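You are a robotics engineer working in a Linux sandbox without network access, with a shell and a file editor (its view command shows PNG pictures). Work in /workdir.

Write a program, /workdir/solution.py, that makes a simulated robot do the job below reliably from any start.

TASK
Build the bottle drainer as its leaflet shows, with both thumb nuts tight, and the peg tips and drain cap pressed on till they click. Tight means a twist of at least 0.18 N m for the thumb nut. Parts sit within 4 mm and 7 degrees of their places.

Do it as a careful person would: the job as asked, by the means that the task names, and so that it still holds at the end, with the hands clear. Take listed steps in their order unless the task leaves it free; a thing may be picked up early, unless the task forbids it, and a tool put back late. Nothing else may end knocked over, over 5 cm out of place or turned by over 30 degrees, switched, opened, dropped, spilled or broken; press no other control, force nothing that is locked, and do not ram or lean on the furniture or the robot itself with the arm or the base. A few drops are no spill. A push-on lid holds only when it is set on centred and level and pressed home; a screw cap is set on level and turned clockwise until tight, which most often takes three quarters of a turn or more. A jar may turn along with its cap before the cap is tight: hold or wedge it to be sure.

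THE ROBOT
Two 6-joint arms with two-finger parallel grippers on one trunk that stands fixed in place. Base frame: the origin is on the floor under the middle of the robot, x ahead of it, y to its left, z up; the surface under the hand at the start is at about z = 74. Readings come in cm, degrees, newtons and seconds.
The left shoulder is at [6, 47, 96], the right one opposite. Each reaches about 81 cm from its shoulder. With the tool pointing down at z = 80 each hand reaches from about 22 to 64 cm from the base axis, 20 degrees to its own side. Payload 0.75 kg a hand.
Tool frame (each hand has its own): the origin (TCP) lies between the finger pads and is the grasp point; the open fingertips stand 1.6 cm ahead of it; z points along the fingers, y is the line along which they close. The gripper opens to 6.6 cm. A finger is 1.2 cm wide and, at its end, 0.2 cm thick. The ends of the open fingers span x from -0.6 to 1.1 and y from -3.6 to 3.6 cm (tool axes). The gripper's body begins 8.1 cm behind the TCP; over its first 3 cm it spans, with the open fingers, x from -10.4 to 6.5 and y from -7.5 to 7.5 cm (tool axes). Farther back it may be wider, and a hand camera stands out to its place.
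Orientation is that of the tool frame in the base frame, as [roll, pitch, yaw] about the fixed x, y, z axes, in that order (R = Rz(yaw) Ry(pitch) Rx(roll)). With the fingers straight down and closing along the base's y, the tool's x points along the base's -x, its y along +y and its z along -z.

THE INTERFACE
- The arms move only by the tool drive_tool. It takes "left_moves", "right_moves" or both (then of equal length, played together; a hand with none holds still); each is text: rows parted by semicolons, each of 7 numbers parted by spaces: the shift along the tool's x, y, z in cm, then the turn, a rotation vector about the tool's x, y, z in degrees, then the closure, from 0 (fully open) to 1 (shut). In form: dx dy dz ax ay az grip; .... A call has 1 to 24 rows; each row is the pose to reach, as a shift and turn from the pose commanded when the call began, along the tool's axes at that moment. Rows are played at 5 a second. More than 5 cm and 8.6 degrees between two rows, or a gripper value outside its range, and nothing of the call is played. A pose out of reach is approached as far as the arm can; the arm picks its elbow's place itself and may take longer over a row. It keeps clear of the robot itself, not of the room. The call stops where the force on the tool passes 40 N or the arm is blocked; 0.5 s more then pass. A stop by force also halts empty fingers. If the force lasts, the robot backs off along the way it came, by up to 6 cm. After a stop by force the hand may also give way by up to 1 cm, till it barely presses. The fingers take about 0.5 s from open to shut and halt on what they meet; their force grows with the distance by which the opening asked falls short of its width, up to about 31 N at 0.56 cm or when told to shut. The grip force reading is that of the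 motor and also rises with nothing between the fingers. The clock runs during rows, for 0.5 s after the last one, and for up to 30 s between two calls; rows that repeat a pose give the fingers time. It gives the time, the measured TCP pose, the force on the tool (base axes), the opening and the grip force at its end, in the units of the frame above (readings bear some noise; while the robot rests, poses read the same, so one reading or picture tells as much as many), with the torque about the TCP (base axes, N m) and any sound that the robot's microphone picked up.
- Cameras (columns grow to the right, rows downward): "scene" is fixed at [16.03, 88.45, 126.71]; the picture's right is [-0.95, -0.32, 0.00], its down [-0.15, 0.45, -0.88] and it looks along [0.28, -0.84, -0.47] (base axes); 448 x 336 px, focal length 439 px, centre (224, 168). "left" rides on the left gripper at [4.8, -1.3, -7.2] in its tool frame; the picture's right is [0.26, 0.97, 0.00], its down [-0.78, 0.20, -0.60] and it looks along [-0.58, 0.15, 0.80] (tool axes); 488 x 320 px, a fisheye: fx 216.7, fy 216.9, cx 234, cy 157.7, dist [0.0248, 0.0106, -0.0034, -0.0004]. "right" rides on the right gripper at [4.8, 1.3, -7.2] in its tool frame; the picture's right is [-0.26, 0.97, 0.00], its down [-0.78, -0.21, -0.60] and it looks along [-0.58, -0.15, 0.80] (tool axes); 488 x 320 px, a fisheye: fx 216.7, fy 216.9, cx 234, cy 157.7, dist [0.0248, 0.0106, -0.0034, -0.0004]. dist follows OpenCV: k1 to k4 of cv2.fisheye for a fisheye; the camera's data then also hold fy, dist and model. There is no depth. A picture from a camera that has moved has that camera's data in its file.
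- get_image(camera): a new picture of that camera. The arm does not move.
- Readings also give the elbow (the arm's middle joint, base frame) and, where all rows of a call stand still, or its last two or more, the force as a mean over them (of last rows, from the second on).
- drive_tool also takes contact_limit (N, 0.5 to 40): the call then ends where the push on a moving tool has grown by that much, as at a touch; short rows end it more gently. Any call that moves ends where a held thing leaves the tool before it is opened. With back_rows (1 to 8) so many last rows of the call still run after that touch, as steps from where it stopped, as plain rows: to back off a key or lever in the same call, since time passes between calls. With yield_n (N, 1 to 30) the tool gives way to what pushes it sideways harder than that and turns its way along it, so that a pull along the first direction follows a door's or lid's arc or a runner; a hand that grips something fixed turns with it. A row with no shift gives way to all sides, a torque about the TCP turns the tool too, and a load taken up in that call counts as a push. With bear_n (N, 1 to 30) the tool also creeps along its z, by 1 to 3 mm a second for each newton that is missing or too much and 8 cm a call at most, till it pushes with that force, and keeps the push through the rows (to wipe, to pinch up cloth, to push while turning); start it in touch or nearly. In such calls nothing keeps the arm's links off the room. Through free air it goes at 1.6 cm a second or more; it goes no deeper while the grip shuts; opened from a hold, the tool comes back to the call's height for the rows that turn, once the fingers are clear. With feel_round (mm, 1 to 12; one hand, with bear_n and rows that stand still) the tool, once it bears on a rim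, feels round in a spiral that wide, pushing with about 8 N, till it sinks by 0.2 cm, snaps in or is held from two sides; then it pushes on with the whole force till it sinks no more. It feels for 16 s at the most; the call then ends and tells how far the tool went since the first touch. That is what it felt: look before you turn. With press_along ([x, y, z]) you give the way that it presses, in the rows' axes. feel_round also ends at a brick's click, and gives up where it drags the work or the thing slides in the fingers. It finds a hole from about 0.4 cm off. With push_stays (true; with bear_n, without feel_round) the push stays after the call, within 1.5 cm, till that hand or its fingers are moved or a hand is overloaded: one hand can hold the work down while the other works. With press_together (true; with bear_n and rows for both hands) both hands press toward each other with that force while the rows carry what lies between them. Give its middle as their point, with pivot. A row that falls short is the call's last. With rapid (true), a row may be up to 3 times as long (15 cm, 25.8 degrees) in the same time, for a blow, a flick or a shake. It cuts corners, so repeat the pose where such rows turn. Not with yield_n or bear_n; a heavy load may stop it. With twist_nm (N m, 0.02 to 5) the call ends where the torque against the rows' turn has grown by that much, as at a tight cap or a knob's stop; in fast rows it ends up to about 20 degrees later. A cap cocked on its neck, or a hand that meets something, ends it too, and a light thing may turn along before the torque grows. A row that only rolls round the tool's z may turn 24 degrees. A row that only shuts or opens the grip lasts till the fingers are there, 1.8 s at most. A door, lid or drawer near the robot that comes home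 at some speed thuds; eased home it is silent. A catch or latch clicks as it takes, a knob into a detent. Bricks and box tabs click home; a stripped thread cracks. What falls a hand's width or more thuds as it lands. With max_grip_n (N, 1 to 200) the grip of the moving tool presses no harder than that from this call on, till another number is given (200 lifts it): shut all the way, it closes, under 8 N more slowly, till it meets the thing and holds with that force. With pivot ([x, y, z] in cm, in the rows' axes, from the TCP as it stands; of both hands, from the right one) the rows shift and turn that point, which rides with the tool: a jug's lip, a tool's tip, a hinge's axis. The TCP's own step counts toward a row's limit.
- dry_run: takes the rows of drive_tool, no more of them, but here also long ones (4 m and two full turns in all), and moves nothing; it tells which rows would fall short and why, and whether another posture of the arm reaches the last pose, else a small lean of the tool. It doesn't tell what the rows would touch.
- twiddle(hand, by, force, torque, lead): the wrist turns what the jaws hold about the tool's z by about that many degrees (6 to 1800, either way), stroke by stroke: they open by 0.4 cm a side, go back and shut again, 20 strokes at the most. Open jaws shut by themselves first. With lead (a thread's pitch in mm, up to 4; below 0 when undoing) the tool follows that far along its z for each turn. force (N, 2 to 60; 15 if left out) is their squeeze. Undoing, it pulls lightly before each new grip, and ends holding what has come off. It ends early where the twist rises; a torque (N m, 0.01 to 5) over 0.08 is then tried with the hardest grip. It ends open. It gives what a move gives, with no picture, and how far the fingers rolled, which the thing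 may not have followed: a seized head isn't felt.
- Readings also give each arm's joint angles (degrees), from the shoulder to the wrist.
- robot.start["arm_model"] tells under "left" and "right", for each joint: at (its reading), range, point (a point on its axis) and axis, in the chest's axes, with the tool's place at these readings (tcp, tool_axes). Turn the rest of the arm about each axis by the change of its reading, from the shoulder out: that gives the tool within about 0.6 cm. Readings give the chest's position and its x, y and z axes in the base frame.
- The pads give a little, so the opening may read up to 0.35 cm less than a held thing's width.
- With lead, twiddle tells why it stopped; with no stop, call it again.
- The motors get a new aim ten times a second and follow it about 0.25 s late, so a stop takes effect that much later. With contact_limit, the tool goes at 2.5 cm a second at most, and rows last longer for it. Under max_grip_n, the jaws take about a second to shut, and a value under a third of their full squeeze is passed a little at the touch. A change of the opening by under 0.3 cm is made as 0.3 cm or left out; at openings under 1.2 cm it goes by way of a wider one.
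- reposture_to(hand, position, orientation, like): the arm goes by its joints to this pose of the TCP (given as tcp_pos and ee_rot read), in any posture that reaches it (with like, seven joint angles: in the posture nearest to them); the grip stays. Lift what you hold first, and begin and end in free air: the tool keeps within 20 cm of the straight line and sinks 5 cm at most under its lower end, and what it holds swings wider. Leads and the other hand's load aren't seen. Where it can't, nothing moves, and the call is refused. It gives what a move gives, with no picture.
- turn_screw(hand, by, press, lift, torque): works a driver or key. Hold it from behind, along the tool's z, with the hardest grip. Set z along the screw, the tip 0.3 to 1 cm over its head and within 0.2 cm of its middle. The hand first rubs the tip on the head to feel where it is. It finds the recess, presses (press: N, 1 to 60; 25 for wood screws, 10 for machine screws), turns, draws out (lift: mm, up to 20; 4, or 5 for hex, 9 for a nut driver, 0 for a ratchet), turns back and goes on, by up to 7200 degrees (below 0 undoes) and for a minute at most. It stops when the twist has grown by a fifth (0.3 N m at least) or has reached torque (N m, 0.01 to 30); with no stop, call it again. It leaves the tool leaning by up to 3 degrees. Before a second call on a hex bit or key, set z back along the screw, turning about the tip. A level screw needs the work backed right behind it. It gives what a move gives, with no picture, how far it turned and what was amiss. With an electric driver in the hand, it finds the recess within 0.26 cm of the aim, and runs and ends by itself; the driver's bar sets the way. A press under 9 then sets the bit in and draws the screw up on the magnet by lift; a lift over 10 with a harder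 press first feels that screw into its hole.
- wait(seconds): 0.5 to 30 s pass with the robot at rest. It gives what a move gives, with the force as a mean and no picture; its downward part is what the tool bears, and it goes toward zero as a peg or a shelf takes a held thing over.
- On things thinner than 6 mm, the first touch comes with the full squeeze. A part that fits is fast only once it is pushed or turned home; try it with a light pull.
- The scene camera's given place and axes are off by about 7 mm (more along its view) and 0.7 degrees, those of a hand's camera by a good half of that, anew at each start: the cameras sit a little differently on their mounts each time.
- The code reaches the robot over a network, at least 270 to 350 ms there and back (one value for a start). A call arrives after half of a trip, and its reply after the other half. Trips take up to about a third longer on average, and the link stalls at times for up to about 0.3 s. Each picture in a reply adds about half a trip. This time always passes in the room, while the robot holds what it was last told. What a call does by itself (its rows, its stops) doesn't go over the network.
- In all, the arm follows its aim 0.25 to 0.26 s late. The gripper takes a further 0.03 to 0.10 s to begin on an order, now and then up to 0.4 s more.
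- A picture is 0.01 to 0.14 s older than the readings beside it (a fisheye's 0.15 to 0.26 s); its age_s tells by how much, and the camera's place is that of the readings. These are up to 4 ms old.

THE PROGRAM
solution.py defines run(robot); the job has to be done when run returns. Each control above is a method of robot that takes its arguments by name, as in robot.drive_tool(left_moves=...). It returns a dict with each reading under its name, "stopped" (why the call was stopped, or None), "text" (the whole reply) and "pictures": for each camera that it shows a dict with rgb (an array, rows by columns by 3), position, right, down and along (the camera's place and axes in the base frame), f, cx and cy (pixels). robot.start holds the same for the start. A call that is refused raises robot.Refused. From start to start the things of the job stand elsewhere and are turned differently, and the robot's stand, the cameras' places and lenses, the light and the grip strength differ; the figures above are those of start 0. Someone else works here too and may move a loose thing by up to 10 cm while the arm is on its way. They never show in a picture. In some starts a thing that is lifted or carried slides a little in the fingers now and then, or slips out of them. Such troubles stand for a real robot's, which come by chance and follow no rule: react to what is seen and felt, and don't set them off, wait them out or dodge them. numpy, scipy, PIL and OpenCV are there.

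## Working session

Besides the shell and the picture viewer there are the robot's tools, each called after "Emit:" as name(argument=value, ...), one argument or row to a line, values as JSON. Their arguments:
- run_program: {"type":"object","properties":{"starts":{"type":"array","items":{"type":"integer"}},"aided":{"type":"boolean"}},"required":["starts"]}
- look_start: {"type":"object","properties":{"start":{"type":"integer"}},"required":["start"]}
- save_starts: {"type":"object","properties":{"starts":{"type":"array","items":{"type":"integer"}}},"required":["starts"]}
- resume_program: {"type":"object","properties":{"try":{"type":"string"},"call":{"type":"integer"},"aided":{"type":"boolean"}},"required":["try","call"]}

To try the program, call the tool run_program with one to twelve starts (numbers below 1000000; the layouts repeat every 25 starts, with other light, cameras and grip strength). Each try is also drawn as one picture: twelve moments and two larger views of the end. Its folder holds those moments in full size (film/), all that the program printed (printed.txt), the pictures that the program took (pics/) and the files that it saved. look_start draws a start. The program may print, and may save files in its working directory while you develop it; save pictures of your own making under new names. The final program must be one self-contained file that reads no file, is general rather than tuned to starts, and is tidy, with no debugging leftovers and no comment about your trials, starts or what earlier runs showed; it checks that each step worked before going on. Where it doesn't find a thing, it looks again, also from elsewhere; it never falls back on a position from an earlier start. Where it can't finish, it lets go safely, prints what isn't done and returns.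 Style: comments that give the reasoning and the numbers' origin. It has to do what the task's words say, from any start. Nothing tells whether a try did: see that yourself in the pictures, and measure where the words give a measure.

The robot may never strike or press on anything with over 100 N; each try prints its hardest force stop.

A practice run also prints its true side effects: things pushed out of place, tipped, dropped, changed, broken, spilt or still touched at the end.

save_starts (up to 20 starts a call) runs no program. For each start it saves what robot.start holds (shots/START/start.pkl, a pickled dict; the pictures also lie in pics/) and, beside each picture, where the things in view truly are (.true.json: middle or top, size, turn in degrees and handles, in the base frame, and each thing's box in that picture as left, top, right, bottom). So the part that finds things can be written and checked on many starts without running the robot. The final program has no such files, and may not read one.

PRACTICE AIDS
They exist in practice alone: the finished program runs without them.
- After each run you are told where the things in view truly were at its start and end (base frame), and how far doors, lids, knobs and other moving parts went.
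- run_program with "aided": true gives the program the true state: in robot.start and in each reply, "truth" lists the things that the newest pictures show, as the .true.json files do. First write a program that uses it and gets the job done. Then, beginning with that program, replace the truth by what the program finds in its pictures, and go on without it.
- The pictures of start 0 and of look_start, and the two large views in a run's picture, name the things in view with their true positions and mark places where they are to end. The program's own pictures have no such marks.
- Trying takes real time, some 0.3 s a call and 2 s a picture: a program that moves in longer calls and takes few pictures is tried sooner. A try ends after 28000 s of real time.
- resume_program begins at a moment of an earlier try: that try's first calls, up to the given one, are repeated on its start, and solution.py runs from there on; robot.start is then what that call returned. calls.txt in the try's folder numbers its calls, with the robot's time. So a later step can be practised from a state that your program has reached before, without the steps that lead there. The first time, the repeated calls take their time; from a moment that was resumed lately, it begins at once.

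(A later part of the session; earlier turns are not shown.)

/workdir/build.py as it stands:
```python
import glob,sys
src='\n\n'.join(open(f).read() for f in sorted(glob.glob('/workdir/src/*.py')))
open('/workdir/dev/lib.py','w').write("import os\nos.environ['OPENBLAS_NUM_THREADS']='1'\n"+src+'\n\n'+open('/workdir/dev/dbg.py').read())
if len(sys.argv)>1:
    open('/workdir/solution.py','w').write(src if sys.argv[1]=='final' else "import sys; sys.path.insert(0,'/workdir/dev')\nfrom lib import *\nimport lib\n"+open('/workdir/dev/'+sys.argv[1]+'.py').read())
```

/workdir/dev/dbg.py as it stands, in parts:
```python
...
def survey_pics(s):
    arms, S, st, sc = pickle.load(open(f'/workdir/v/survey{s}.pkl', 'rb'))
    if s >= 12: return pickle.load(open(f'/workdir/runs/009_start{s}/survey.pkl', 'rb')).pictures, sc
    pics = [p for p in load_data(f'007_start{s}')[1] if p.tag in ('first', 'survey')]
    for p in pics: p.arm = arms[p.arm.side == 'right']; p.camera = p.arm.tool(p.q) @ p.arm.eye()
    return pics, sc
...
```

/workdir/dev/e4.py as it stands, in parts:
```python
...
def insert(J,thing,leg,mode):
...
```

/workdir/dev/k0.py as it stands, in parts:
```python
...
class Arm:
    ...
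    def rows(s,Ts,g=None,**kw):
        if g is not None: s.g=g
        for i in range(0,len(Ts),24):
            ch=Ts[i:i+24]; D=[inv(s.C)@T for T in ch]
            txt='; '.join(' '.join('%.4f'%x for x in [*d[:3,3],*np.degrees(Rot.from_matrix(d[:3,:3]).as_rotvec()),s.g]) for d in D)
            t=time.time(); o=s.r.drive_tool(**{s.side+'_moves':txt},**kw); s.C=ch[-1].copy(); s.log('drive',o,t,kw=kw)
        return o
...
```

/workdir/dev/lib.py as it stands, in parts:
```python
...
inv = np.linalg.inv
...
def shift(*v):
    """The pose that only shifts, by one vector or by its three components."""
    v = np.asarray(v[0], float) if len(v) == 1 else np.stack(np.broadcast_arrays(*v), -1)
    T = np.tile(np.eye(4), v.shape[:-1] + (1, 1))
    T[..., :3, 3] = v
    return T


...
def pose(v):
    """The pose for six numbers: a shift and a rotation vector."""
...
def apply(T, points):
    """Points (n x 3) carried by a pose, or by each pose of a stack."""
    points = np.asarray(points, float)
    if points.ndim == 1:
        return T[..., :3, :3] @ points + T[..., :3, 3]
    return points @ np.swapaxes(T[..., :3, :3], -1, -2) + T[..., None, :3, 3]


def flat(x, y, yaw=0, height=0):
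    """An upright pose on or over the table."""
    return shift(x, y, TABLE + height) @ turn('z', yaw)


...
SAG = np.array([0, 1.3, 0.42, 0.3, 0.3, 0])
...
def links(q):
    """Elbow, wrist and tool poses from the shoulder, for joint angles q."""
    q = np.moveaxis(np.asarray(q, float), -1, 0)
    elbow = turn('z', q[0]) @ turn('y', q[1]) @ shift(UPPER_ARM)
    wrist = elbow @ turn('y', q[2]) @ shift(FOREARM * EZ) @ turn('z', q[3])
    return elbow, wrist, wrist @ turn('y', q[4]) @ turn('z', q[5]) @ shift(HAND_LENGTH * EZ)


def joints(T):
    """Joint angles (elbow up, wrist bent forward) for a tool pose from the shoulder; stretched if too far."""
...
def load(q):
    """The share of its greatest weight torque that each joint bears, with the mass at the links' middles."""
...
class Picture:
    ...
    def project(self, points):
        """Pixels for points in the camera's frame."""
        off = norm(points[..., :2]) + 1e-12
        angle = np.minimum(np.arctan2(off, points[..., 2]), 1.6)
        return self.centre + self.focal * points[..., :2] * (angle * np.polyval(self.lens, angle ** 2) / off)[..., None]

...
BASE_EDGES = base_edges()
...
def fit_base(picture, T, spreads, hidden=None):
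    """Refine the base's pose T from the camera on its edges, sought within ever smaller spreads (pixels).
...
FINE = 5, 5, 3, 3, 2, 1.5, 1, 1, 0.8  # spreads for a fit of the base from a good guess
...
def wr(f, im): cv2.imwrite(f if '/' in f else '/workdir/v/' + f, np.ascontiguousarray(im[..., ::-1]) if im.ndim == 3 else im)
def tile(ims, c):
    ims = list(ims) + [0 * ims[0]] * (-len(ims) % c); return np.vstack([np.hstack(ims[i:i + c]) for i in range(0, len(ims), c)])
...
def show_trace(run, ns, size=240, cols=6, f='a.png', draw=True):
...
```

Emit:
run_program(
  starts=[6,9,11],
  aided=true,
)

```text
start 6: the program ran to its end; ended at 46 s after 24 calls; force stops 1, the hardest at 40 N; side effects: drainer base is still touched; drainer stop is still touched; picture: runs/010_start6/film.png
truly, at the start (base frame, cm): drainer base middle [49.3, 13.8, 76.2], turned -88.0 degrees; saucer hoop middle [57.9, 49.6, 78.9], turned 3.0 degrees; bottle peg middle [44.2, -10.4, 80.8], turned -88.0 degrees; saucer hoop middle [58.1, 45.4, 78.9], turned 3.0 degrees; bottle peg middle [44.4, -16.4, 80.8], turned -88.0 degrees; saucer hoop middle [58.3, 41.2, 78.9], turned 3.0 degrees; bottle peg middle [50.2, -10.1, 80.8], turned -88.0 degrees; saucer hoop middle [58.6, 35.9, 78.9], turned 3.0 degrees; bottle peg middle [50.4, -16.1, 80.8], turned -88.0 degrees; square post middle [56.2, -9.9, 82.9], turned -88.0 degrees; square post middle [56.4, -15.9, 82.9], turned -88.0 degrees; cross bar middle [25.3, 9.5, 74.5], turned -86.0 degrees; cutlery box middle [38.3, 37.3, 77.6], turned -71.0 degrees; cutlery divider middle [39.0, 47.5, 79.0], turned -107.0 degrees; peg tip middle [27.3, 47.6, 75.1], turned -139.0 degrees; peg tip middle [29.0, 38.6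, 75.1], turned 0.0 degrees
truly, at the end (base frame, cm): drainer base middle [49.2, 13.8, 76.2], turned -89.0 degrees; saucer hoop middle [57.9, 49.6, 78.9], turned 3.0 degrees; bottle peg middle [44.2, -10.4, 80.8], turned -88.0 degrees; saucer hoop middle [58.1, 45.4, 78.9], turned 3.0 degrees; bottle peg middle [44.4, -16.4, 80.8], turned -88.0 degrees; saucer hoop middle [58.3, 41.2, 78.9], turned 3.0 degrees; bottle peg middle [50.2, -10.1, 80.8], turned -88.0 degrees; saucer hoop middle [58.6, 35.9, 78.9], turned 3.0 degrees; bottle peg middle [50.4, -16.1, 80.8], turned -88.0 degrees; square post middle [56.2, -9.9, 82.9], turned -88.0 degrees; square post middle [56.4, -15.9, 82.9], turned -88.0 degrees; cross bar middle [25.3, 9.5, 74.5], turned -86.0 degrees; cutlery box middle [38.3, 37.3, 77.6], turned -71.0 degrees; cutlery divider middle [39.0, 47.5, 79.0], turned -107.0 degrees; peg tip middle [29.0, 38.6, 75.1], turned 0.0 degrees; peg tip middle [63.0, 27.2, 75.1], turned -24.0 degrees
T 72 cpu 2

start 9: the program ran to its end; ended at 232 s after 94 calls; force stops 1, the hardest at 40 N; side effects: drainer post1 is still touched; picture: runs/010_start9/film.png
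truly, at the start (base frame, cm): drainer base middle [48.3, -0.7, 76.2], turned -89.0 degrees; saucer hoop middle [58.0, 35.4, 78.9], turned -2.0 degrees; bottle peg middle [43.6, -23.4, 80.8], turned -110.0 degrees; saucer hoop middle [57.8, 31.2, 78.9], turned -2.0 degrees; bottle peg middle [41.6, -29.1, 80.8], turned -110.0 degrees; saucer hoop middle [57.7, 27.0, 78.9], turned -2.0 degrees; bottle peg middle [49.3, -25.4, 80.8], turned -110.0 degrees; saucer hoop middle [57.4, 21.7, 78.9], turned -2.0 degrees; bottle peg middle [47.3, -31.1, 80.8], turned -110.0 degrees; square post middle [54.9, -27.5, 82.9], turned -110.0 degrees; square post middle [52.9, -33.1, 82.9], turned -110.0 degrees; cross bar middle [28.2, -6.4, 74.5], turned 99.0 degrees; cutlery box middle [39.4, 22.8, 77.6], turned -39.0 degrees; cutlery divider middle [44.2, 33.0, 79.0], turned -72.0 degrees; peg tip middle [31.8, 11.5, 75.1], turned -8.0 degrees; peg tip middle [29.6, 21.1, 75.1], turned -169.0 degrees
truly, at the end (base frame, cm): drainer base middle [48.3, -0.7, 76.2], turned -89.0 degrees; bottle peg middle [43.6, -23.5, 80.8], turned -110.0 degrees; bottle peg middle [41.5, -29.1, 80.8], turned -110.0 degrees; bottle peg middle [49.2, -25.5, 80.8], turned -110.0 degrees; saucer hoop middle [57.4, 21.7, 78.9], turned -2.0 degrees; bottle peg middle [47.2, -31.1, 80.8], turned -110.0 degrees; square post middle [55.6, 11.4, 83.5], turned 1.0 degrees; square post middle [55.7, -12.7, 83.5], turned -89.0 degrees; cross bar middle [28.2, -6.4, 74.5], turned 99.0 degrees; cutlery box middle [39.4, 22.8, 77.6], turned -39.0 degrees; cutlery divider middle [44.2, 33.0, 79.0], turned -72.0 degrees; peg tip middle [31.8, 11.5, 75.1], turned -8.0 degrees; peg tip middle [29.6, 21.1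, 75.1], turned -169.0 degrees; peg tip middle [63.3, -10.7, 75.1], turned 127.0 degrees; peg tip middle [28.0, 26.0, 75.1], turned -3.0 degrees; thumb nut middle [31.8, -27.5, 74.8], turned -97.0 degrees
T 367 cpu 16

start 11: the program ran to its end; ended at 229 s after 98 calls; force stops 1, the hardest at 40 N; side effects: drainer hoop3 is still touched; picture: runs/010_start11/film.png
truly, at the start (base frame, cm): drainer base middle [52.3, 13.2, 76.2], turned -85.0 degrees; saucer hoop middle [55.1, 48.0, 78.9], turned -4.0 degrees; bottle peg middle [46.4, -8.7, 80.8], turned -106.0 degrees; saucer hoop middle [54.8, 43.9, 78.9], turned -4.0 degrees; bottle peg middle [44.7, -14.5, 80.8], turned -106.0 degrees; saucer hoop middle [54.6, 39.7, 78.9], turned -4.0 degrees; bottle peg middle [52.2, -10.4, 80.8], turned -106.0 degrees; saucer hoop middle [54.2, 34.4, 78.9], turned -4.0 degrees; bottle peg middle [50.5, -16.2, 80.8], turned -106.0 degrees; square post middle [57.9, -12.1, 82.9], turned -106.0 degrees; square post middle [56.3, -17.9, 82.9], turned -106.0 degrees; cross bar middle [24.9, 6.9, 74.5], turned 92.0 degrees; cutlery box middle [32.7, 33.8, 77.6], turned -151.0 degrees; cutlery divider middle [38.1, 43.8, 79.0], turned -124.0 degrees; peg tip middle [30.4, 12.2, 75.1], turned -135.0 degrees; peg tip middle [35.5, 0.8, 75.1], turned 154.0 degrees
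truly, at the end (base frame, cm): drainer base middle [52.3, 13.2, 76.2], turned -85.0 degrees; saucer hoop middle [55.1, 48.0, 78.9], turned -5.0 degrees; bottle peg middle [46.4, -8.7, 80.8], turned -106.0 degrees; saucer hoop middle [54.8, 43.8, 78.9], turned -5.0 degrees; bottle peg middle [44.7, -14.5, 80.8], turned -106.0 degrees; saucer hoop middle [54.5, 39.6, 78.9], turned -5.0 degrees; bottle peg middle [52.2, -10.4, 80.8], turned -106.0 degrees; saucer hoop middle [48.8, 26.1, 79.5], turned 5.0 degrees; bottle peg middle [50.5, -16.2, 80.8], turned -106.0 degrees; square post middle [57.9, -12.1, 82.9], turned -106.0 degrees; square post middle [56.3, -17.9, 82.9], turned -106.0 degrees; cross bar middle [24.9, 6.9, 74.5], turned 92.0 degrees; cutlery box middle [52.9, 0.9, 78.6], turned 95.0 degrees; cutlery divider middle [53.0, 0.9, 79.9], turned 95.0 degrees; peg tip middle [30.4, 12.2, 75.1], turned -135.0 degrees; peg tip middle [35.5, 0.8, 75.1], turned 154.0 degrees
T 388 cpu 9
```

```bash
cd /workdir && cat > lg.sh <<'E'
#!/bin/bash
cat "$@" | sed -E 's/ +/ /g;s/\[ /[/g;s/ \]/]/g;s/0\.([0-9])/.\1/g;s/array//g;s/ c[0-9]+\]/]/' | cut -c1-${W:-260}
E
chmod +x lg.sh; sed -i 's/s\/0\\.(\[0-9\])\/.\\1\/g/s\/([^0-9])0\\.([0-9])\/\\1.\\2\/g/' lg.sh; ./lg.sh runs/010_start6/out.txt | head -70
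```

```text
[2 4s] ===== drain cap R15 1.32
[4 10s] #1 take drain cap base [-100] share .60 off [-.05 .06 -0. 0. -0. -0.]
[7 17s] w 2.28
[12 28s] #2 sight drain cap base [47, 48] share .35 unsure .065 off [-.1 .01 .39 -.25 -2.15 .14] foot [.27 .1 -.35]
[14 30s] #3 sight drain cap base [47, 48, 46] share .28 unsure .061 off [-.07 .04 .34 -.41 -.56 .24] foot [.15 .11 -.31]
[14 30s] est [11.95 -7.12 4.42] true None
[16 33s] over [-.02 .22 1.92 .35 -.22 .31] F [3.1 5.3 3.8] w 2.28
[17 35s] in .5 [-.16 .03 1.16 -.02 .07 .04] F [-10.2 -12.4 5.8] w 2.28
[18 37s] at .6 [-.03 .05 1.06 -.01 -.22 .05] F [-10.3 -15.1 5.3] w 2.28
[19 38s] at 0 [.06 .08 .42 .1 -.31 .1] F [.5 .8 7.3] w 2.28
[20 40s] push 6 [0. -.01 .43 -.12 -.02 .14] F [-5.49 -7.86 8.78] w 2.28
[21 41s] ! drive_tool None ['heard: snap']
[21 41s] push 12 [.02 -.07 .32 -.11 -.12 .16] F [6.55 8.79 14.8] w 2.28
[22 43s] push 18 [.02 -.09 .27 -.11 -.12 .16] F [2.87 4.59 20.31] w 2.28
[23 44s] push 24 [-.09 -.09 -.1 -.19 -.01 -.05] F [4.62 7.41 23.87] w 2.25
[24 46s] ! drive_tool stopped in row 3 (right hand): the force on the tool passed its limit at 40 N (the readings are from after the stop); the commanded pose is now the measured one ['stopped in row 3 (right hand): the force on the tool passed its limit at 40
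[24 46s] 
 ~~~~~~^^^^^^^^^^^^^^^^^^^^^^^^^^^^^^^^^^^^^^^^
 File "solution.py", line 24, in insert
 arm.follow([arm.solve(tool(z))+arm.strain(arm.part()[:3,3],-f*EZ)],rest=2); log('push %d'%f)
 ~~~~~~~~~~^^^^^^^^^^^^^^^^^^^^^^^^^^^^^^^^^^^^^^^^^^^^^^^^^^^^^^^^^^^^^^^^
 File "/workdir/dev/lib.py", line 271, in follow
 raise Failed('the %s arm was stopped: %s' % (self.side, self.reply['stopped'] or 'out of reach'))
lib.Failed: the right arm was stopped: stopped in row 3 (right hand): the force on the tool passed its limit at 40 N (the readings are from after the stop); the commanded pose is now the measured one
```

```bash
cd /workdir && W=170 ./lg.sh runs/010_start9/out.txt | grep '^\[' ; echo; W=330 ./lg.sh runs/010_start11/out.txt | grep '^\['
```

```text
[2 4s] ===== drain cap R8 1.05
[5 13s] #1 take drain cap base [73] share .66 off [-.14 .02 0. -0. -0. -0.]
[8 20s] w 2.28
[14 34s] #2 sight drain cap base [52, 51] share .43 unsure .075 off [-.02 0. .03 .1 .41 -.03] foot [.01 0. -.03]
[16 36s] #3 sight drain cap base [52, 51, 50] share .42 unsure .066 off [-.01 .01 .03 .1 .72 -.03] foot [-.01 0. -.02]
[16 36s] est [12.22 -7.26 4.41] true None
[18 40s] over [-.03 .02 1.75 -.15 .06 -.18] F [1.4 .1 4.4] w 2.28
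[19 42s] in .5 [-.07 .01 1.15 -.17 .05 -.2] F [2. 1.5 5.8] w 2.28
[20 44s] at .6 [-.05 0. .62 -.18 .04 -.22] F [1.8 1.9 3.9] w 2.28
[21 45s] at 0 [.03 .06 .48 -.07 -.17 .19] F [-1.9 -.8 11.9] w 2.28
[22 47s] ! drive_tool None ['heard: snap']
[22 47s] push 6 [-.05 0. .41 -.07 -.07 .18] F [4.73 4.59 11.98] w 2.28
[23 48s] push 12 [-.04 .01 .4 .03 -.07 .2] F [7.47 7.39 17.53] w 2.28
[24 50s] push 18 [-.04 -0. .4 .02 -.17 .19] F [10.86 10.46 22.76] w 2.28
[25 51s] push 24 [-.05 -0. .37 .03 -.18 .29] F [10.7 10.87 26.68] w 2.28
[26 53s] push 30 [-.11 .02 .26 .11 -.08 .01] F [7.91 7.2 28.77] w 2.28
[27 54s] relaxed [-.15 .03 .31 .03 .12 .5] F [-1.6 -2.1 -8.5] w 2.26
[32 58s] #4 done drain cap base [53, 50] share .53 [-.02 -.06 .36 -.69 .14 0.] moved [.03 .01 -.1] true None
[32 58s] ===== square post R68s 5.00
[34 76s] #5 take square post base [-100] share .69 off [-.04 .05 -.01 -.08 .26 -.13]
[37 83s] w .42
[44 103s] #6 sight square post base [-100, 60] share .76 unsure .074 off [.32 .04 .04 -.11 -.05 -.03] foot [-.08 -.04 -.31]
[46 105s] #7 sight square post base [-100, 60, 61] share .77 unsure .065 off [.33 .03 .02 -.04 -.04 .08] foot [-.1 -.05 -.32]
[46 105s] est [-11.93 7.46 13.82] true (([-12.02, 7.43, 13.6]), 90.0, 0, [79.1, 96.1])
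[48 109s] over [-.15 .05 4.09 -.06 .14 .09] F [-3.1 -5.4 3.2] w .42
[49 111s] in .5 [-.07 .09 3.53 .02 -.27 .25] F [-1.7 -2.8 5.] w .42
[50 114s] at .6 [.1 .23 .92 .25 -.58 .26] F [3.3 1. 3.6] w .42
[51 116s] at 0 [-.03 .07 .26 .13 -.15 -.11] F [-.4 -.7 4.4] w .42
[52 117s] push 6 [-.12 -0. .24 .03 .15 -.15] F [.04 -.17 8.75] w .42
[53 118s] push 12 [-.11 .03 .23 .13 .01 .27] F [1.78 .71 14.98] w .42
[54 120s] push 18 [-.17 -.06 -.07 .02 .28 .03] F [6.99 2.86 19.42] w .42
[55 121s] push 24 [-.24 -.21 -.26 -.25 .41 .03] F [1.77 -1.7 27.57] w .42
[56 123s] push 30 [-.25 -.09 -.3 .16 .51 -.13] F [10.13 4.44 32.22] w .42
[57 125s] relaxed [.11 .25 .49 .57 -.16 -.25] F [-9. -6.1 -.3] w .42
[62 129s] #8 done square post base [-100, 57] share .75 [.08 -.03 .32 .54 -.02 -.45] moved [-.16 .07 -0.] true (([-12.02, 7.43, 9.5]), 90.0, 0, [75.0, 92.0])
[62 129s] ===== square post R15 .73
[64 136s] #9 take square post base [-100] share .74 off [.04 -.01 -.01 -.19 -.44 -.96]
[67 142s] w 1.10
[74 161s] #10 sight square post base [74, 51] share 0 unsure .875 off [-0. 0. -0. -0. -0. 0.] foot [0. 0. 0.]
[76 163s] #11 sight square post base [74, 51, 48] share 0 unsure .875 off [-0. 0. 0. -0. -0. 0.] foot [0. 0. 0.]
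[76 163s] est [49.46 -16.03 28.86] true (([49.45, -16.55, 28.6]), -1.0, 15, [94.2, 110.9])
[87 220s] over [.06 .09 4.02 .05 -.06 -.1] F [.2 .3 3.5] w 1.10
[88 222s] in .5 [.08 .04 3.5 -.04 -.17 .13] F [4.6 2.2 4.6] w 1.10
[89 225s] at .6 [.07 .03 .76 .03 -.19 -.1] F [4.3 1.9 4.8] w 1.10
[90 227s] at 0 [.25 .09 .56 .12 -.49 -.09] F [10.9 6.8 11.8] w 1.10
[91 228s] push 6 [.24 .08 .55 .12 -.49 -.09] F [8.73 5.93 11.85] w 1.10
[92 230s] push 12 [.05 -.06 .56 -.16 -.2 .14] F [3.94 2.48 17.48] w 1.10
[93 231s] push 18 [-.02 -.12 .52 -.26 -.1 .11] F [16.25 12.27 26.31] w 1.10
[94 232s] ! drive_tool stopped in row 3 (right hand): the force on the tool passed its limit at 40 N (the readings are from after the stop); the commanded pose is now the
[94 232s] 

[2 4s] ===== drain cap R23 1.50
[4 10s] #1 take drain cap base [-100] share .60 off [-.09 .07 -0. -0. -0. -0.]
[7 17s] w 2.30
[13 30s] #2 sight drain cap base [56, 48] share .37 unsure .058 off [-.05 .01 .36 -.29 -3.12 .25] foot [.31 .05 -.31]
[15 33s] #3 sight drain cap base [56, 48, 47] share .33 unsure .055 off [-.06 .02 .38 -.25 -2.95 .22] foot [.31 .06 -.32]
[15 33s] est [12.1 -6.81 4.48] true None
[17 37s] over [.14 .14 1.95 .52 -.17 -.13] F [-6.9 -11. 2.8] w 2.30
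[18 40s] ! drive_tool stopped in row 5 (right hand): it sank and bears again, or is held from two sides; the commanded pose is now the measured one ['the right tool went since the first touch: [-.01, -.04, -.08]', 'heard: snap', 'stopped in row 5 (right hand): it sank and bears again, or is held from two sides; the commanded pos
[18 40s] felt [.29 .03 .29 .15 -.38 -.35] F [-6.37 -8.67 8.14] w 2.30
[20 42s] relaxed [.29 .03 .27 .25 -.38 -.31] F [4.3 8.9 4.] w 2.30
[25 47s] #4 done drain cap base [50, 48] share .41 [.02 .01 .44 -0. .26 -0.] moved [-.02 .05 .02] true None
[25 47s] ===== cutlery box L30 2.07
[28 59s] #5 take cutlery box base [-100] share .69 off [-0. 0. .02 -0. -0. .05]
[31 67s] w 5.10
[38 87s] #6 sight cutlery box base [41, 42] share .29 unsure .051 off [.28 .06 -.08 -.14 .16 .38] foot [-.31 .07 -.07]
[40 90s] #7 sight cutlery box base [41, 42, 41] share .33 unsure .045 off [.28 .06 -.09 -.25 .22 .45] foot [-.32 .08 -.07]
[40 90s] est [11.89 -.77 7.04] true (([11.88, -.76, 7.]), 180.0, 0, [77.4, 84.7])
[42 94s] over [-.12 .09 2.07 0. -.06 -.05] F [.5 -.9 2.7] w 5.10
[43 99s] ! drive_tool stopped in row 5 (left hand): the force on the tool passed its limit at 40 N (the readings are from after the stop); the commanded pose is now the measured one ['the left tool went since the first touch: [.03, -.08, -1.15]', 'stopped in row 5 (left hand): the force on the tool passed its limit at 40 N (the 
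[43 99s] felt [.21 .24 .17 1.32 .09 -.53] F [-2.02 -.56 8.98] w 5.10
[45 101s] relaxed [.2 .2 .16 1.43 .09 -.55] F [-11.3 11.7 3.8] w 5.10
[50 105s] #8 done cutlery box base [46, 40] share .25 [.03 .04 .36 -.3 .14 -.32] moved [.02 -.12 -.1] true (([12.31, -.37, 4.6]), 180.0, 0, [75.0, 82.2])
[50 105s] ===== divider L38 2.14
[53 116s] #9 take divider base [-100] share .45 off [-.08 .04 -.01 .3 -.66 .12]
[56 123s] w .29
[62 136s] #10 sight divider base [62, 31] share .62 unsure .063 off [.21 .01 .22 .08 -1.28 .32] foot [.15 .04 -.29]
[64 139s] #11 sight divider base [62, 31, 31] share .63 unsure .049 off [.22 .02 .23 .08 -1.15 .27] foot [.12 .04 -.31]
[64 139s] est [12.23 -.54 13.05] true (([12.2 , -.47, 12.9]), 179.0, 1, [82.4, 91.5])
[66 143s] over [.01 -.09 6.93 -.1 -.17 -.06] F [5.7 -8.5 4.] w .29
[67 164s] ! drive_tool None ['the left tool went since the first touch: [.04, -.08, -.07]']
[67 164s] felt [.39 .38 .41 1.68 -.28 -.73] F [-1.54 1.14 9.85] w .30
[69 167s] relaxed [.34 .38 .44 1.68 -.29 -.63] F [-9.7 11.6 3.3] w .29
[74 171s] #12 done divider base [50, 40] share .19 [-.03 0. -.34 -.06 -.53 .15] moved [-.05 -.14 .17] true (([12.32, -.32, 5.9]), 180.0, 0, [75.4, 84.4])
[74 171s] ===== saucer hoop L0 .41
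[76 177s] #13 take saucer hoop base [77] share .86 off [-.02 -.14 -0. -.93 -.42 -.26]
[79 184s] w .88
[84 191s] #14 sight saucer hoop base [69, 65] share .80 unsure .060 off [0. .04 -.1 -.04 .1 .27] foot [-.02 .04 .1]
[86 193s] #15 sight saucer hoop base [69, 65, 66] share .77 unsure .056 off [-.03 .06 -.03 .1 .58 .1] foot [-.07 .04 .03]
[86 193s] est [-13.26 -2.64 8.31] true (([-13.25, -2.67, 8.4]), 89.0, 1, [77.8, 87.0])
[88 197s] over [-.01 -.02 2.39 -.21 .05 -.15] F [2.6 -1.6 4.7] w .88
[89 213s] ! drive_tool stopped in row 5 (left hand): it sank and bears again, or is held from two sides; the commanded pose is now the measured one ['the left tool went since the first touch: [.45, -.68, -4.48]', 'stopped in row 5 (left hand): it sank and bears again, or is held from two sides; the commanded pose is now the meas
[89 213s] felt [.72 -.93 -4.27 -.92 -1.27 -.01] F [1.3 -.61 12.36] w .00
[91 215s] relaxed [.7 -.92 -4.26 -.92 -1.17 0.] F [3.2 -.8 7.7] w .00
[96 219s] #16 done saucer hoop base [67, 64] share .57 [.04 -.09 .23 .6 .39 .37] moved [-.01 .04 -.12] true (([-13.13, -2.5 , 5.5]), 90.0, 5, [74.9, 84.1])
[96 219s] ===== bottle peg L38 1.45
[98 229s] Traceback (most recent call last):
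```

```bash
cd /workdir && cat > t1.py <<'E'
import sys; sys.path.insert(0,'dev')
from lib import *
show_trace('010_start11',[3,4,7,11,15,16,('010_start9',7),('010_start9',8)],size=215,cols=7)
ims=[]
for r,n,i in (('010_start11',3,1),('010_start11',11,1),('010_start9',3,0),('010_start9',7,1)):
    tag,kind,pics,T=pickle.load(open(f'runs/{r}/tr/{n}.pkl','rb')); p=pics[i]
    st=pickle.load(open(f'v/survey{r.split("start")[1]}.pkl','rb'))[2]
    B,sh,_=fit_base(p,inv(p.camera)@flat(*st[0]),FINE)
    im=cv2.resize(p.rgb,None,fx=2.5,fy=2.5,interpolation=cv2.INTER_CUBIC)
    uv=(p.project(apply(B,BASE_EDGES[:,0]))+.5)*2.5-.5
    for u in uv: cv2.circle(im,tuple(np.int32(u*16)),10,(255,0,255),-1,cv2.LINE_AA,4)
    ims.append(im[:450,220:970])
wr('b.png',tile(ims,2))
E
python t1.py
```

```text
(no output)
```

View /workdir/v/a.png

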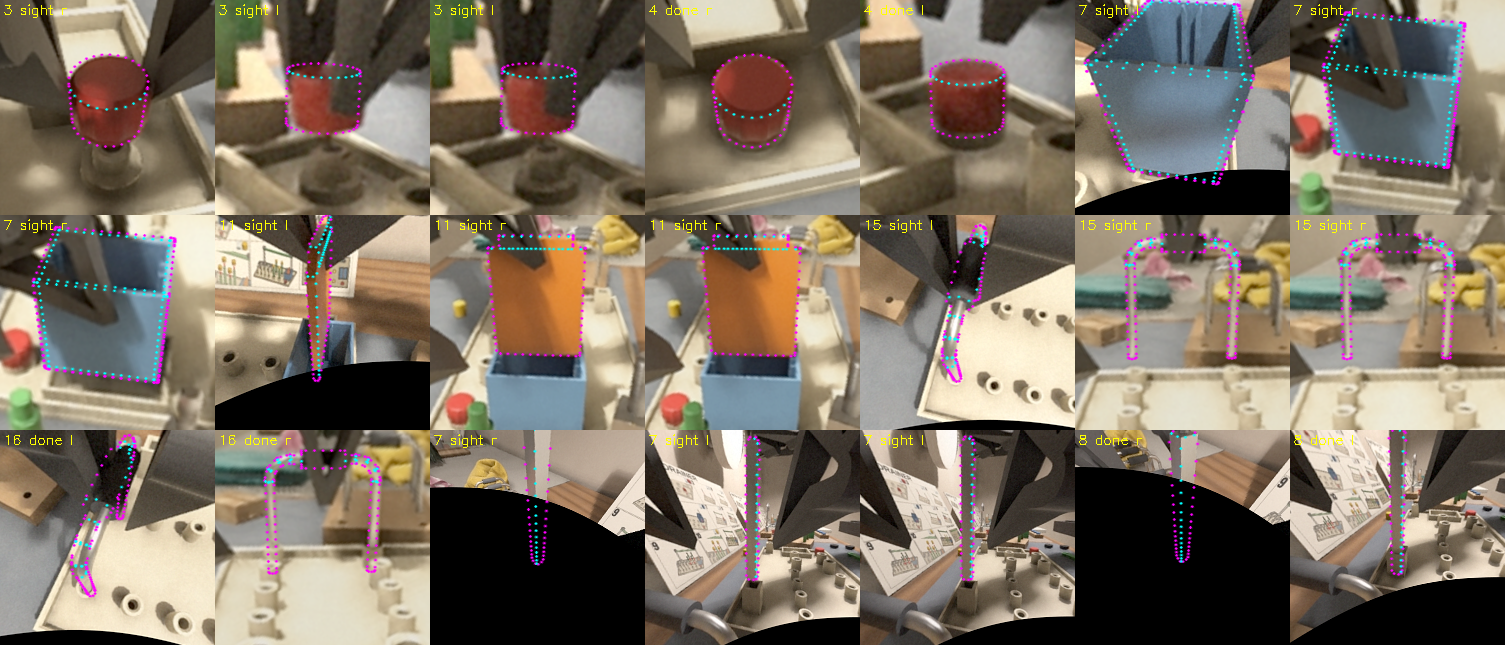

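View /workdir/v/b.png

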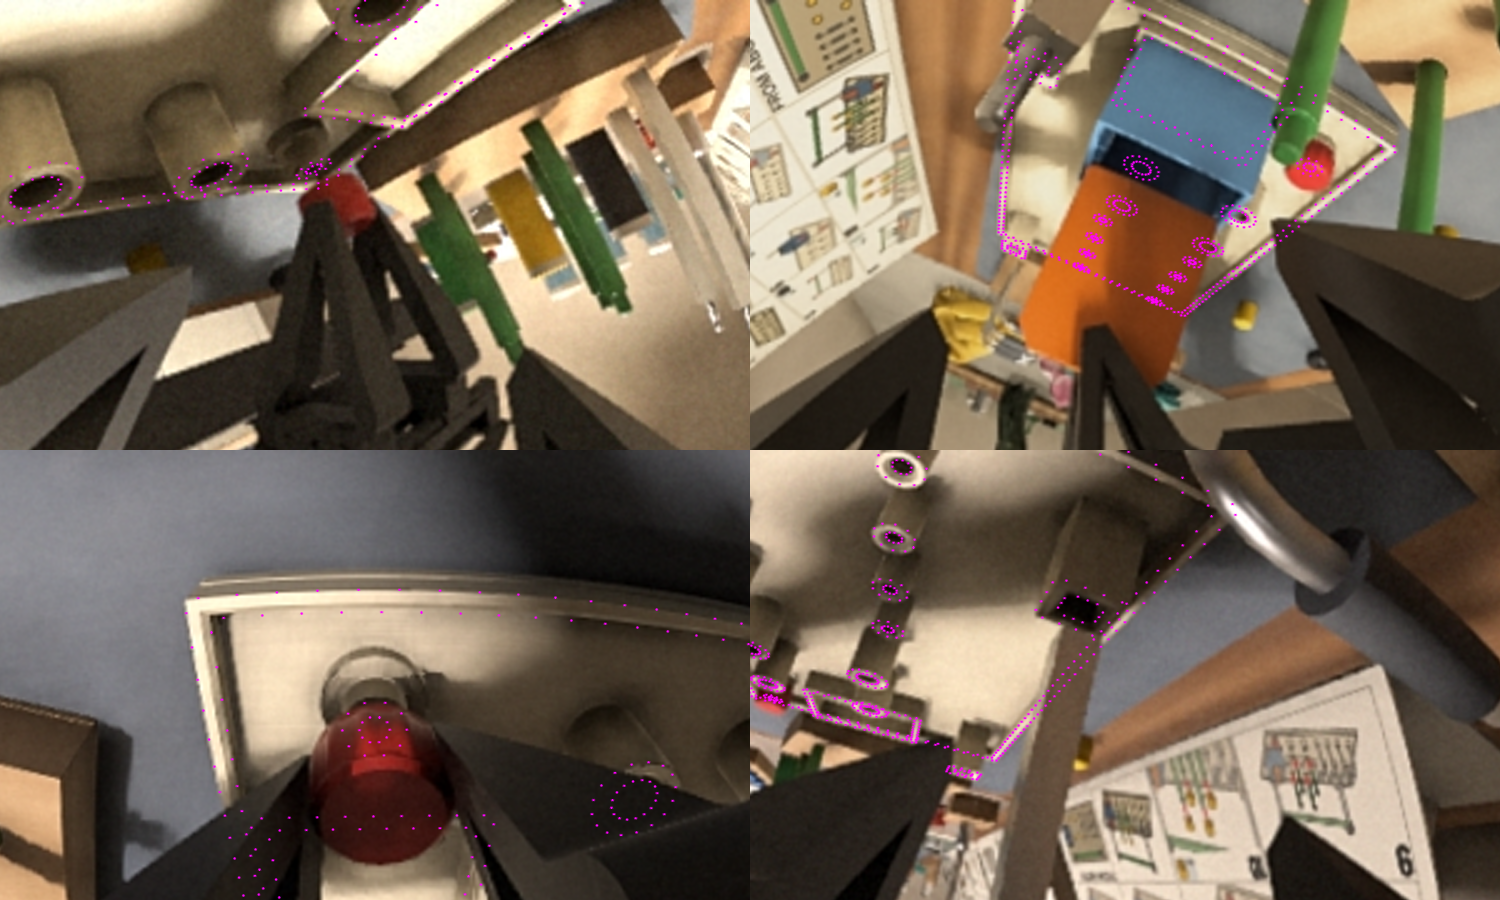

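```bash
cd /workdir && cat >> dev/dbg.py <<'E'
def replay(run):
    """per call: side, aims of rows, measured q, reply"""
    f = open(f'/workdir/runs/{run}/spy.pkl', 'rb'); aim = {}; out = []
    def q_of(side, pos, rot):
        T = shift(np.array(pos) - (6, 47 if side == 'left' else -47, 96)); T[:3, :3] = Rotation.from_euler('xyz', rot, degrees=True).as_matrix(); return joints(T)
    while True:
        try: n, name, kw, o = pickle.load(f)
        except EOFError: return out
        if name == 'reposture_to': aim[kw['hand']] = q_of(kw['hand'], kw['position'], kw['orientation'])
        if name == 'drive_tool':
            side = 'left' if 'left_moves' in kw else 'right'; rows = np.array([r.split() for r in kw[side + '_moves'].split(';')], float)
            aims = np.r_[[aim[side]], joints(links(aim[side])[2] @ pose(rows[:, :6]))]; aim[side] = aims[-1]
            out.append((n, side, aims, q_of(side, o[side + '_tcp_pos'], o[side + '_ee_rot']), o))
E
python build.py; cat > t1.py <<'E'
import sys; sys.path.insert(0,'dev')
from lib import *
for s in range(12,20):
  for side in ('left','right'):
    A=[];
    for n,sd,aims,q,o in replay(f'009_start{s}'):
        if sd==side and len(aims)>5 and abs(aims[-1]-aims[-3]).max()<.01:
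            d=aims[-3]-aims[-4]; A.append((q-aims[-1],np.sign(d)*(abs(d)>.05),load(q)))
    e,w,l=map(np.array,zip(*A)); R=[]
    for j in range(6):
        m=w[:,j]!=0; X=np.c_[l[m,j],-w[m,j]]; c=np.linalg.lstsq(X,e[m,j],rcond=None)[0]; R.append([*c,(e[m,j]-X@c).std()])
    R=np.array(R).T; print(s,side[0],R[0,1:5],R[1],R[2])
E
python t1.py
```

```text
12 l [1.21 0.43 1.21 0.22] [0.14 1.03 0.37 0.02 0.21 0.25] [0.1  0.23 0.38 0.07 0.27 0.19]
12 r [1.36 0.37 0.96 0.31] [0.17 1.2  0.34 0.1  0.11 0.21] [0.07 0.21 0.24 0.11 0.21 0.19]
13 l [1.43 0.29 0.49 0.54] [0.13 1.09 0.34 0.1  0.09 0.15] [0.13 0.21 0.24 0.1  0.18 0.17]
13 r [ 1.28  0.45  0.64 -0.15] [0.18 1.23 0.55 0.1  0.26 0.29] [0.08 0.33 0.48 0.13 0.3  0.11]
14 l [ 1.23  0.47  0.82 -0.01] [0.15 0.98 0.4  0.05 0.21 0.16] [0.09 0.22 0.29 0.16 0.23 0.19]
14 r [1.32 0.34 1.3  0.33] [0.15 1.12 0.35 0.03 0.18 0.26] [0.05 0.21 0.25 0.13 0.17 0.18]
15 l [1.41 0.24 0.3  0.39] [0.16 1.08 0.38 0.04 0.22 0.23] [0.1  0.22 0.44 0.05 0.23 0.15]
15 r [ 1.18  0.58  0.38 -0.51] [0.12 1.   0.39 0.13 0.19 0.21] [0.08 0.27 0.41 0.11 0.24 0.13]
16 l [ 1.27  0.41  1.25 -0.09] [ 0.11  1.04  0.4  -0.01  0.18  0.18] [0.15 0.26 0.25 0.13 0.12 0.2 ]
16 r [ 1.41  0.31 -0.02  0.29] [0.11 1.21 0.5  0.16 0.25 0.28] [0.07 0.22 0.4  0.1  0.26 0.14]
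17 l [1.25 0.31 0.46 0.26] [0.19 0.94 0.35 0.07 0.24 0.18] [0.17 0.28 0.47 0.1  0.28 0.24]
17 r [ 1.26  0.54  0.34 -0.53] [0.19 1.16 0.33 0.11 0.27 0.25] [0.12 0.18 0.36 0.08 0.17 0.23]
18 l [ 1.25  0.37  1.03 -0.8 ] [0.12 1.1  0.52 0.02 0.24 0.21] [0.08 0.24 0.24 0.12 0.2  0.14]
18 r [ 1.18  0.48  0.39 -0.5 ] [0.11 1.05 0.49 0.06 0.4  0.22] [0.11 0.33 0.41 0.11 0.23 0.11]
19 l [1.23 0.42 0.27 0.36] [0.14 1.03 0.4  0.1  0.17 0.2 ] [0.15 0.37 0.66 0.14 0.36 0.22]
19 r [1.33 0.29 0.77 0.8 ] [ 0.15  1.05  0.33 -0.    0.05  0.2 ] [0.08 0.27 0.55 0.11 0.35 0.15]
```

```bash
cd /workdir && cat > t1.py <<'E'
import sys; sys.path.insert(0,'dev')
from lib import *
for r,ns in (('010_start6',range(3,18)),('010_start11',list(range(26,31))+[41,42,52,54,65,66]),('010_start9',[33,35,47,48,49,50])):
    for n,sd,aims,q,o in replay(r):
        if n in ns:
            k=len(aims)-1
            while k>1 and abs(aims[k]-aims[k-1]).max()<.005: k-=1
            print(n,sd[0],len(aims)-1,'rest',len(aims)-1-k,'step',(aims[k]-aims[k-1])[:3],'off',(q-aims[-1]-SAG*load(q))[:3],'q3 %.0f'%q[2])
E
python t1.py | ./lg.sh
```

```text
3 r 23 rest 2 step [-.16 3.66 2.37] off [-.1 -1.21 .12] q3 92
5 r 10 rest 1 step [-.07 .74 -.12] off [.12 -1.17 .46] q3 91
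6 r 2 rest 1 step [0. 0. 0.] off [.11 -1.18 .51] q3 91
7 r 7 rest 0 step [.02 -.49 -.07] off [-0. 1.16 .44] q3 91
8 r 9 rest 0 step [-0. 3.14 .01] off [-.06 -1.16 .2] q3 51
9 r 5 rest 2 step [-.01 .28 .11] off [.02 -1.27 -.31] q3 52
11 l 22 rest 2 step [-1.51 3.42 -1.69] off [.1 -.97 .06] q3 74
13 l 3 rest 2 step [.44 .21 -.18] off [-.2 -1.1 .06] q3 74
15 r 2 rest 0 step [.02 .23 -.3] off [0. -1. -.03] q3 51
16 r 4 rest 1 step [-0. .1 .27] off [-.02 -1.29 -.14] q3 52
17 r 6 rest 1 step [-0. .12 .03] off [-0. -1.31 .03] q3 52
26 l 24 rest 0 step [-.32 -.9 1.01] off [.46 1.29 -.74] q3 88
27 l 23 rest 2 step [-.01 3.03 1.49] off [.54 -1.49 -.29] q3 110
29 l 10 rest 1 step [.1 .6 .39] off [-.05 -1.13 -.25] q3 114
30 l 2 rest 1 step [0. 0. 0.] off [.03 -1.1 -.18] q3 114
41 l 3 rest 0 step [.07 .24 -.18] off [-.01 -1.39 .42] q3 35
42 l 4 rest 1 step [-0. .07 .08] off [.02 -1.4 .16] q3 36
52 l 17 rest 2 step [-.03 2.73 1.16] off [-.24 -1.22 -.13] q3 93
54 l 10 rest 1 step [.02 .4 .59] off [-.12 -1.13 -.42] q3 99
65 l 2 rest 0 step [.16 .48 -.99] off [-.15 -1.37 .62] q3 38
66 l 4 rest 1 step [-0. .02 .17] off [-.14 -1.33 .48] q3 39
33 r 19 rest 2 step [.01 3.28 3.05] off [-.07 -.95 -.75] q3 78
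35 r 10 rest 1 step [-.37 .45 .15] off [.24 -.94 -.5] q3 80
47 r 2 rest 0 step [.01 .22 -.27] off [-.03 -1.11 .05] q3 42
48 r 4 rest 1 step [-0. .07 .1] off [-.05 -1.08 -.55] q3 43
49 r 6 rest 1 step [-0. .08 .1] off [-.03 -1.26 -.21] q3 44
50 r 10 rest 1 step [-0. .23 .13] off [-.03 -1.1 -.46] q3 45
```

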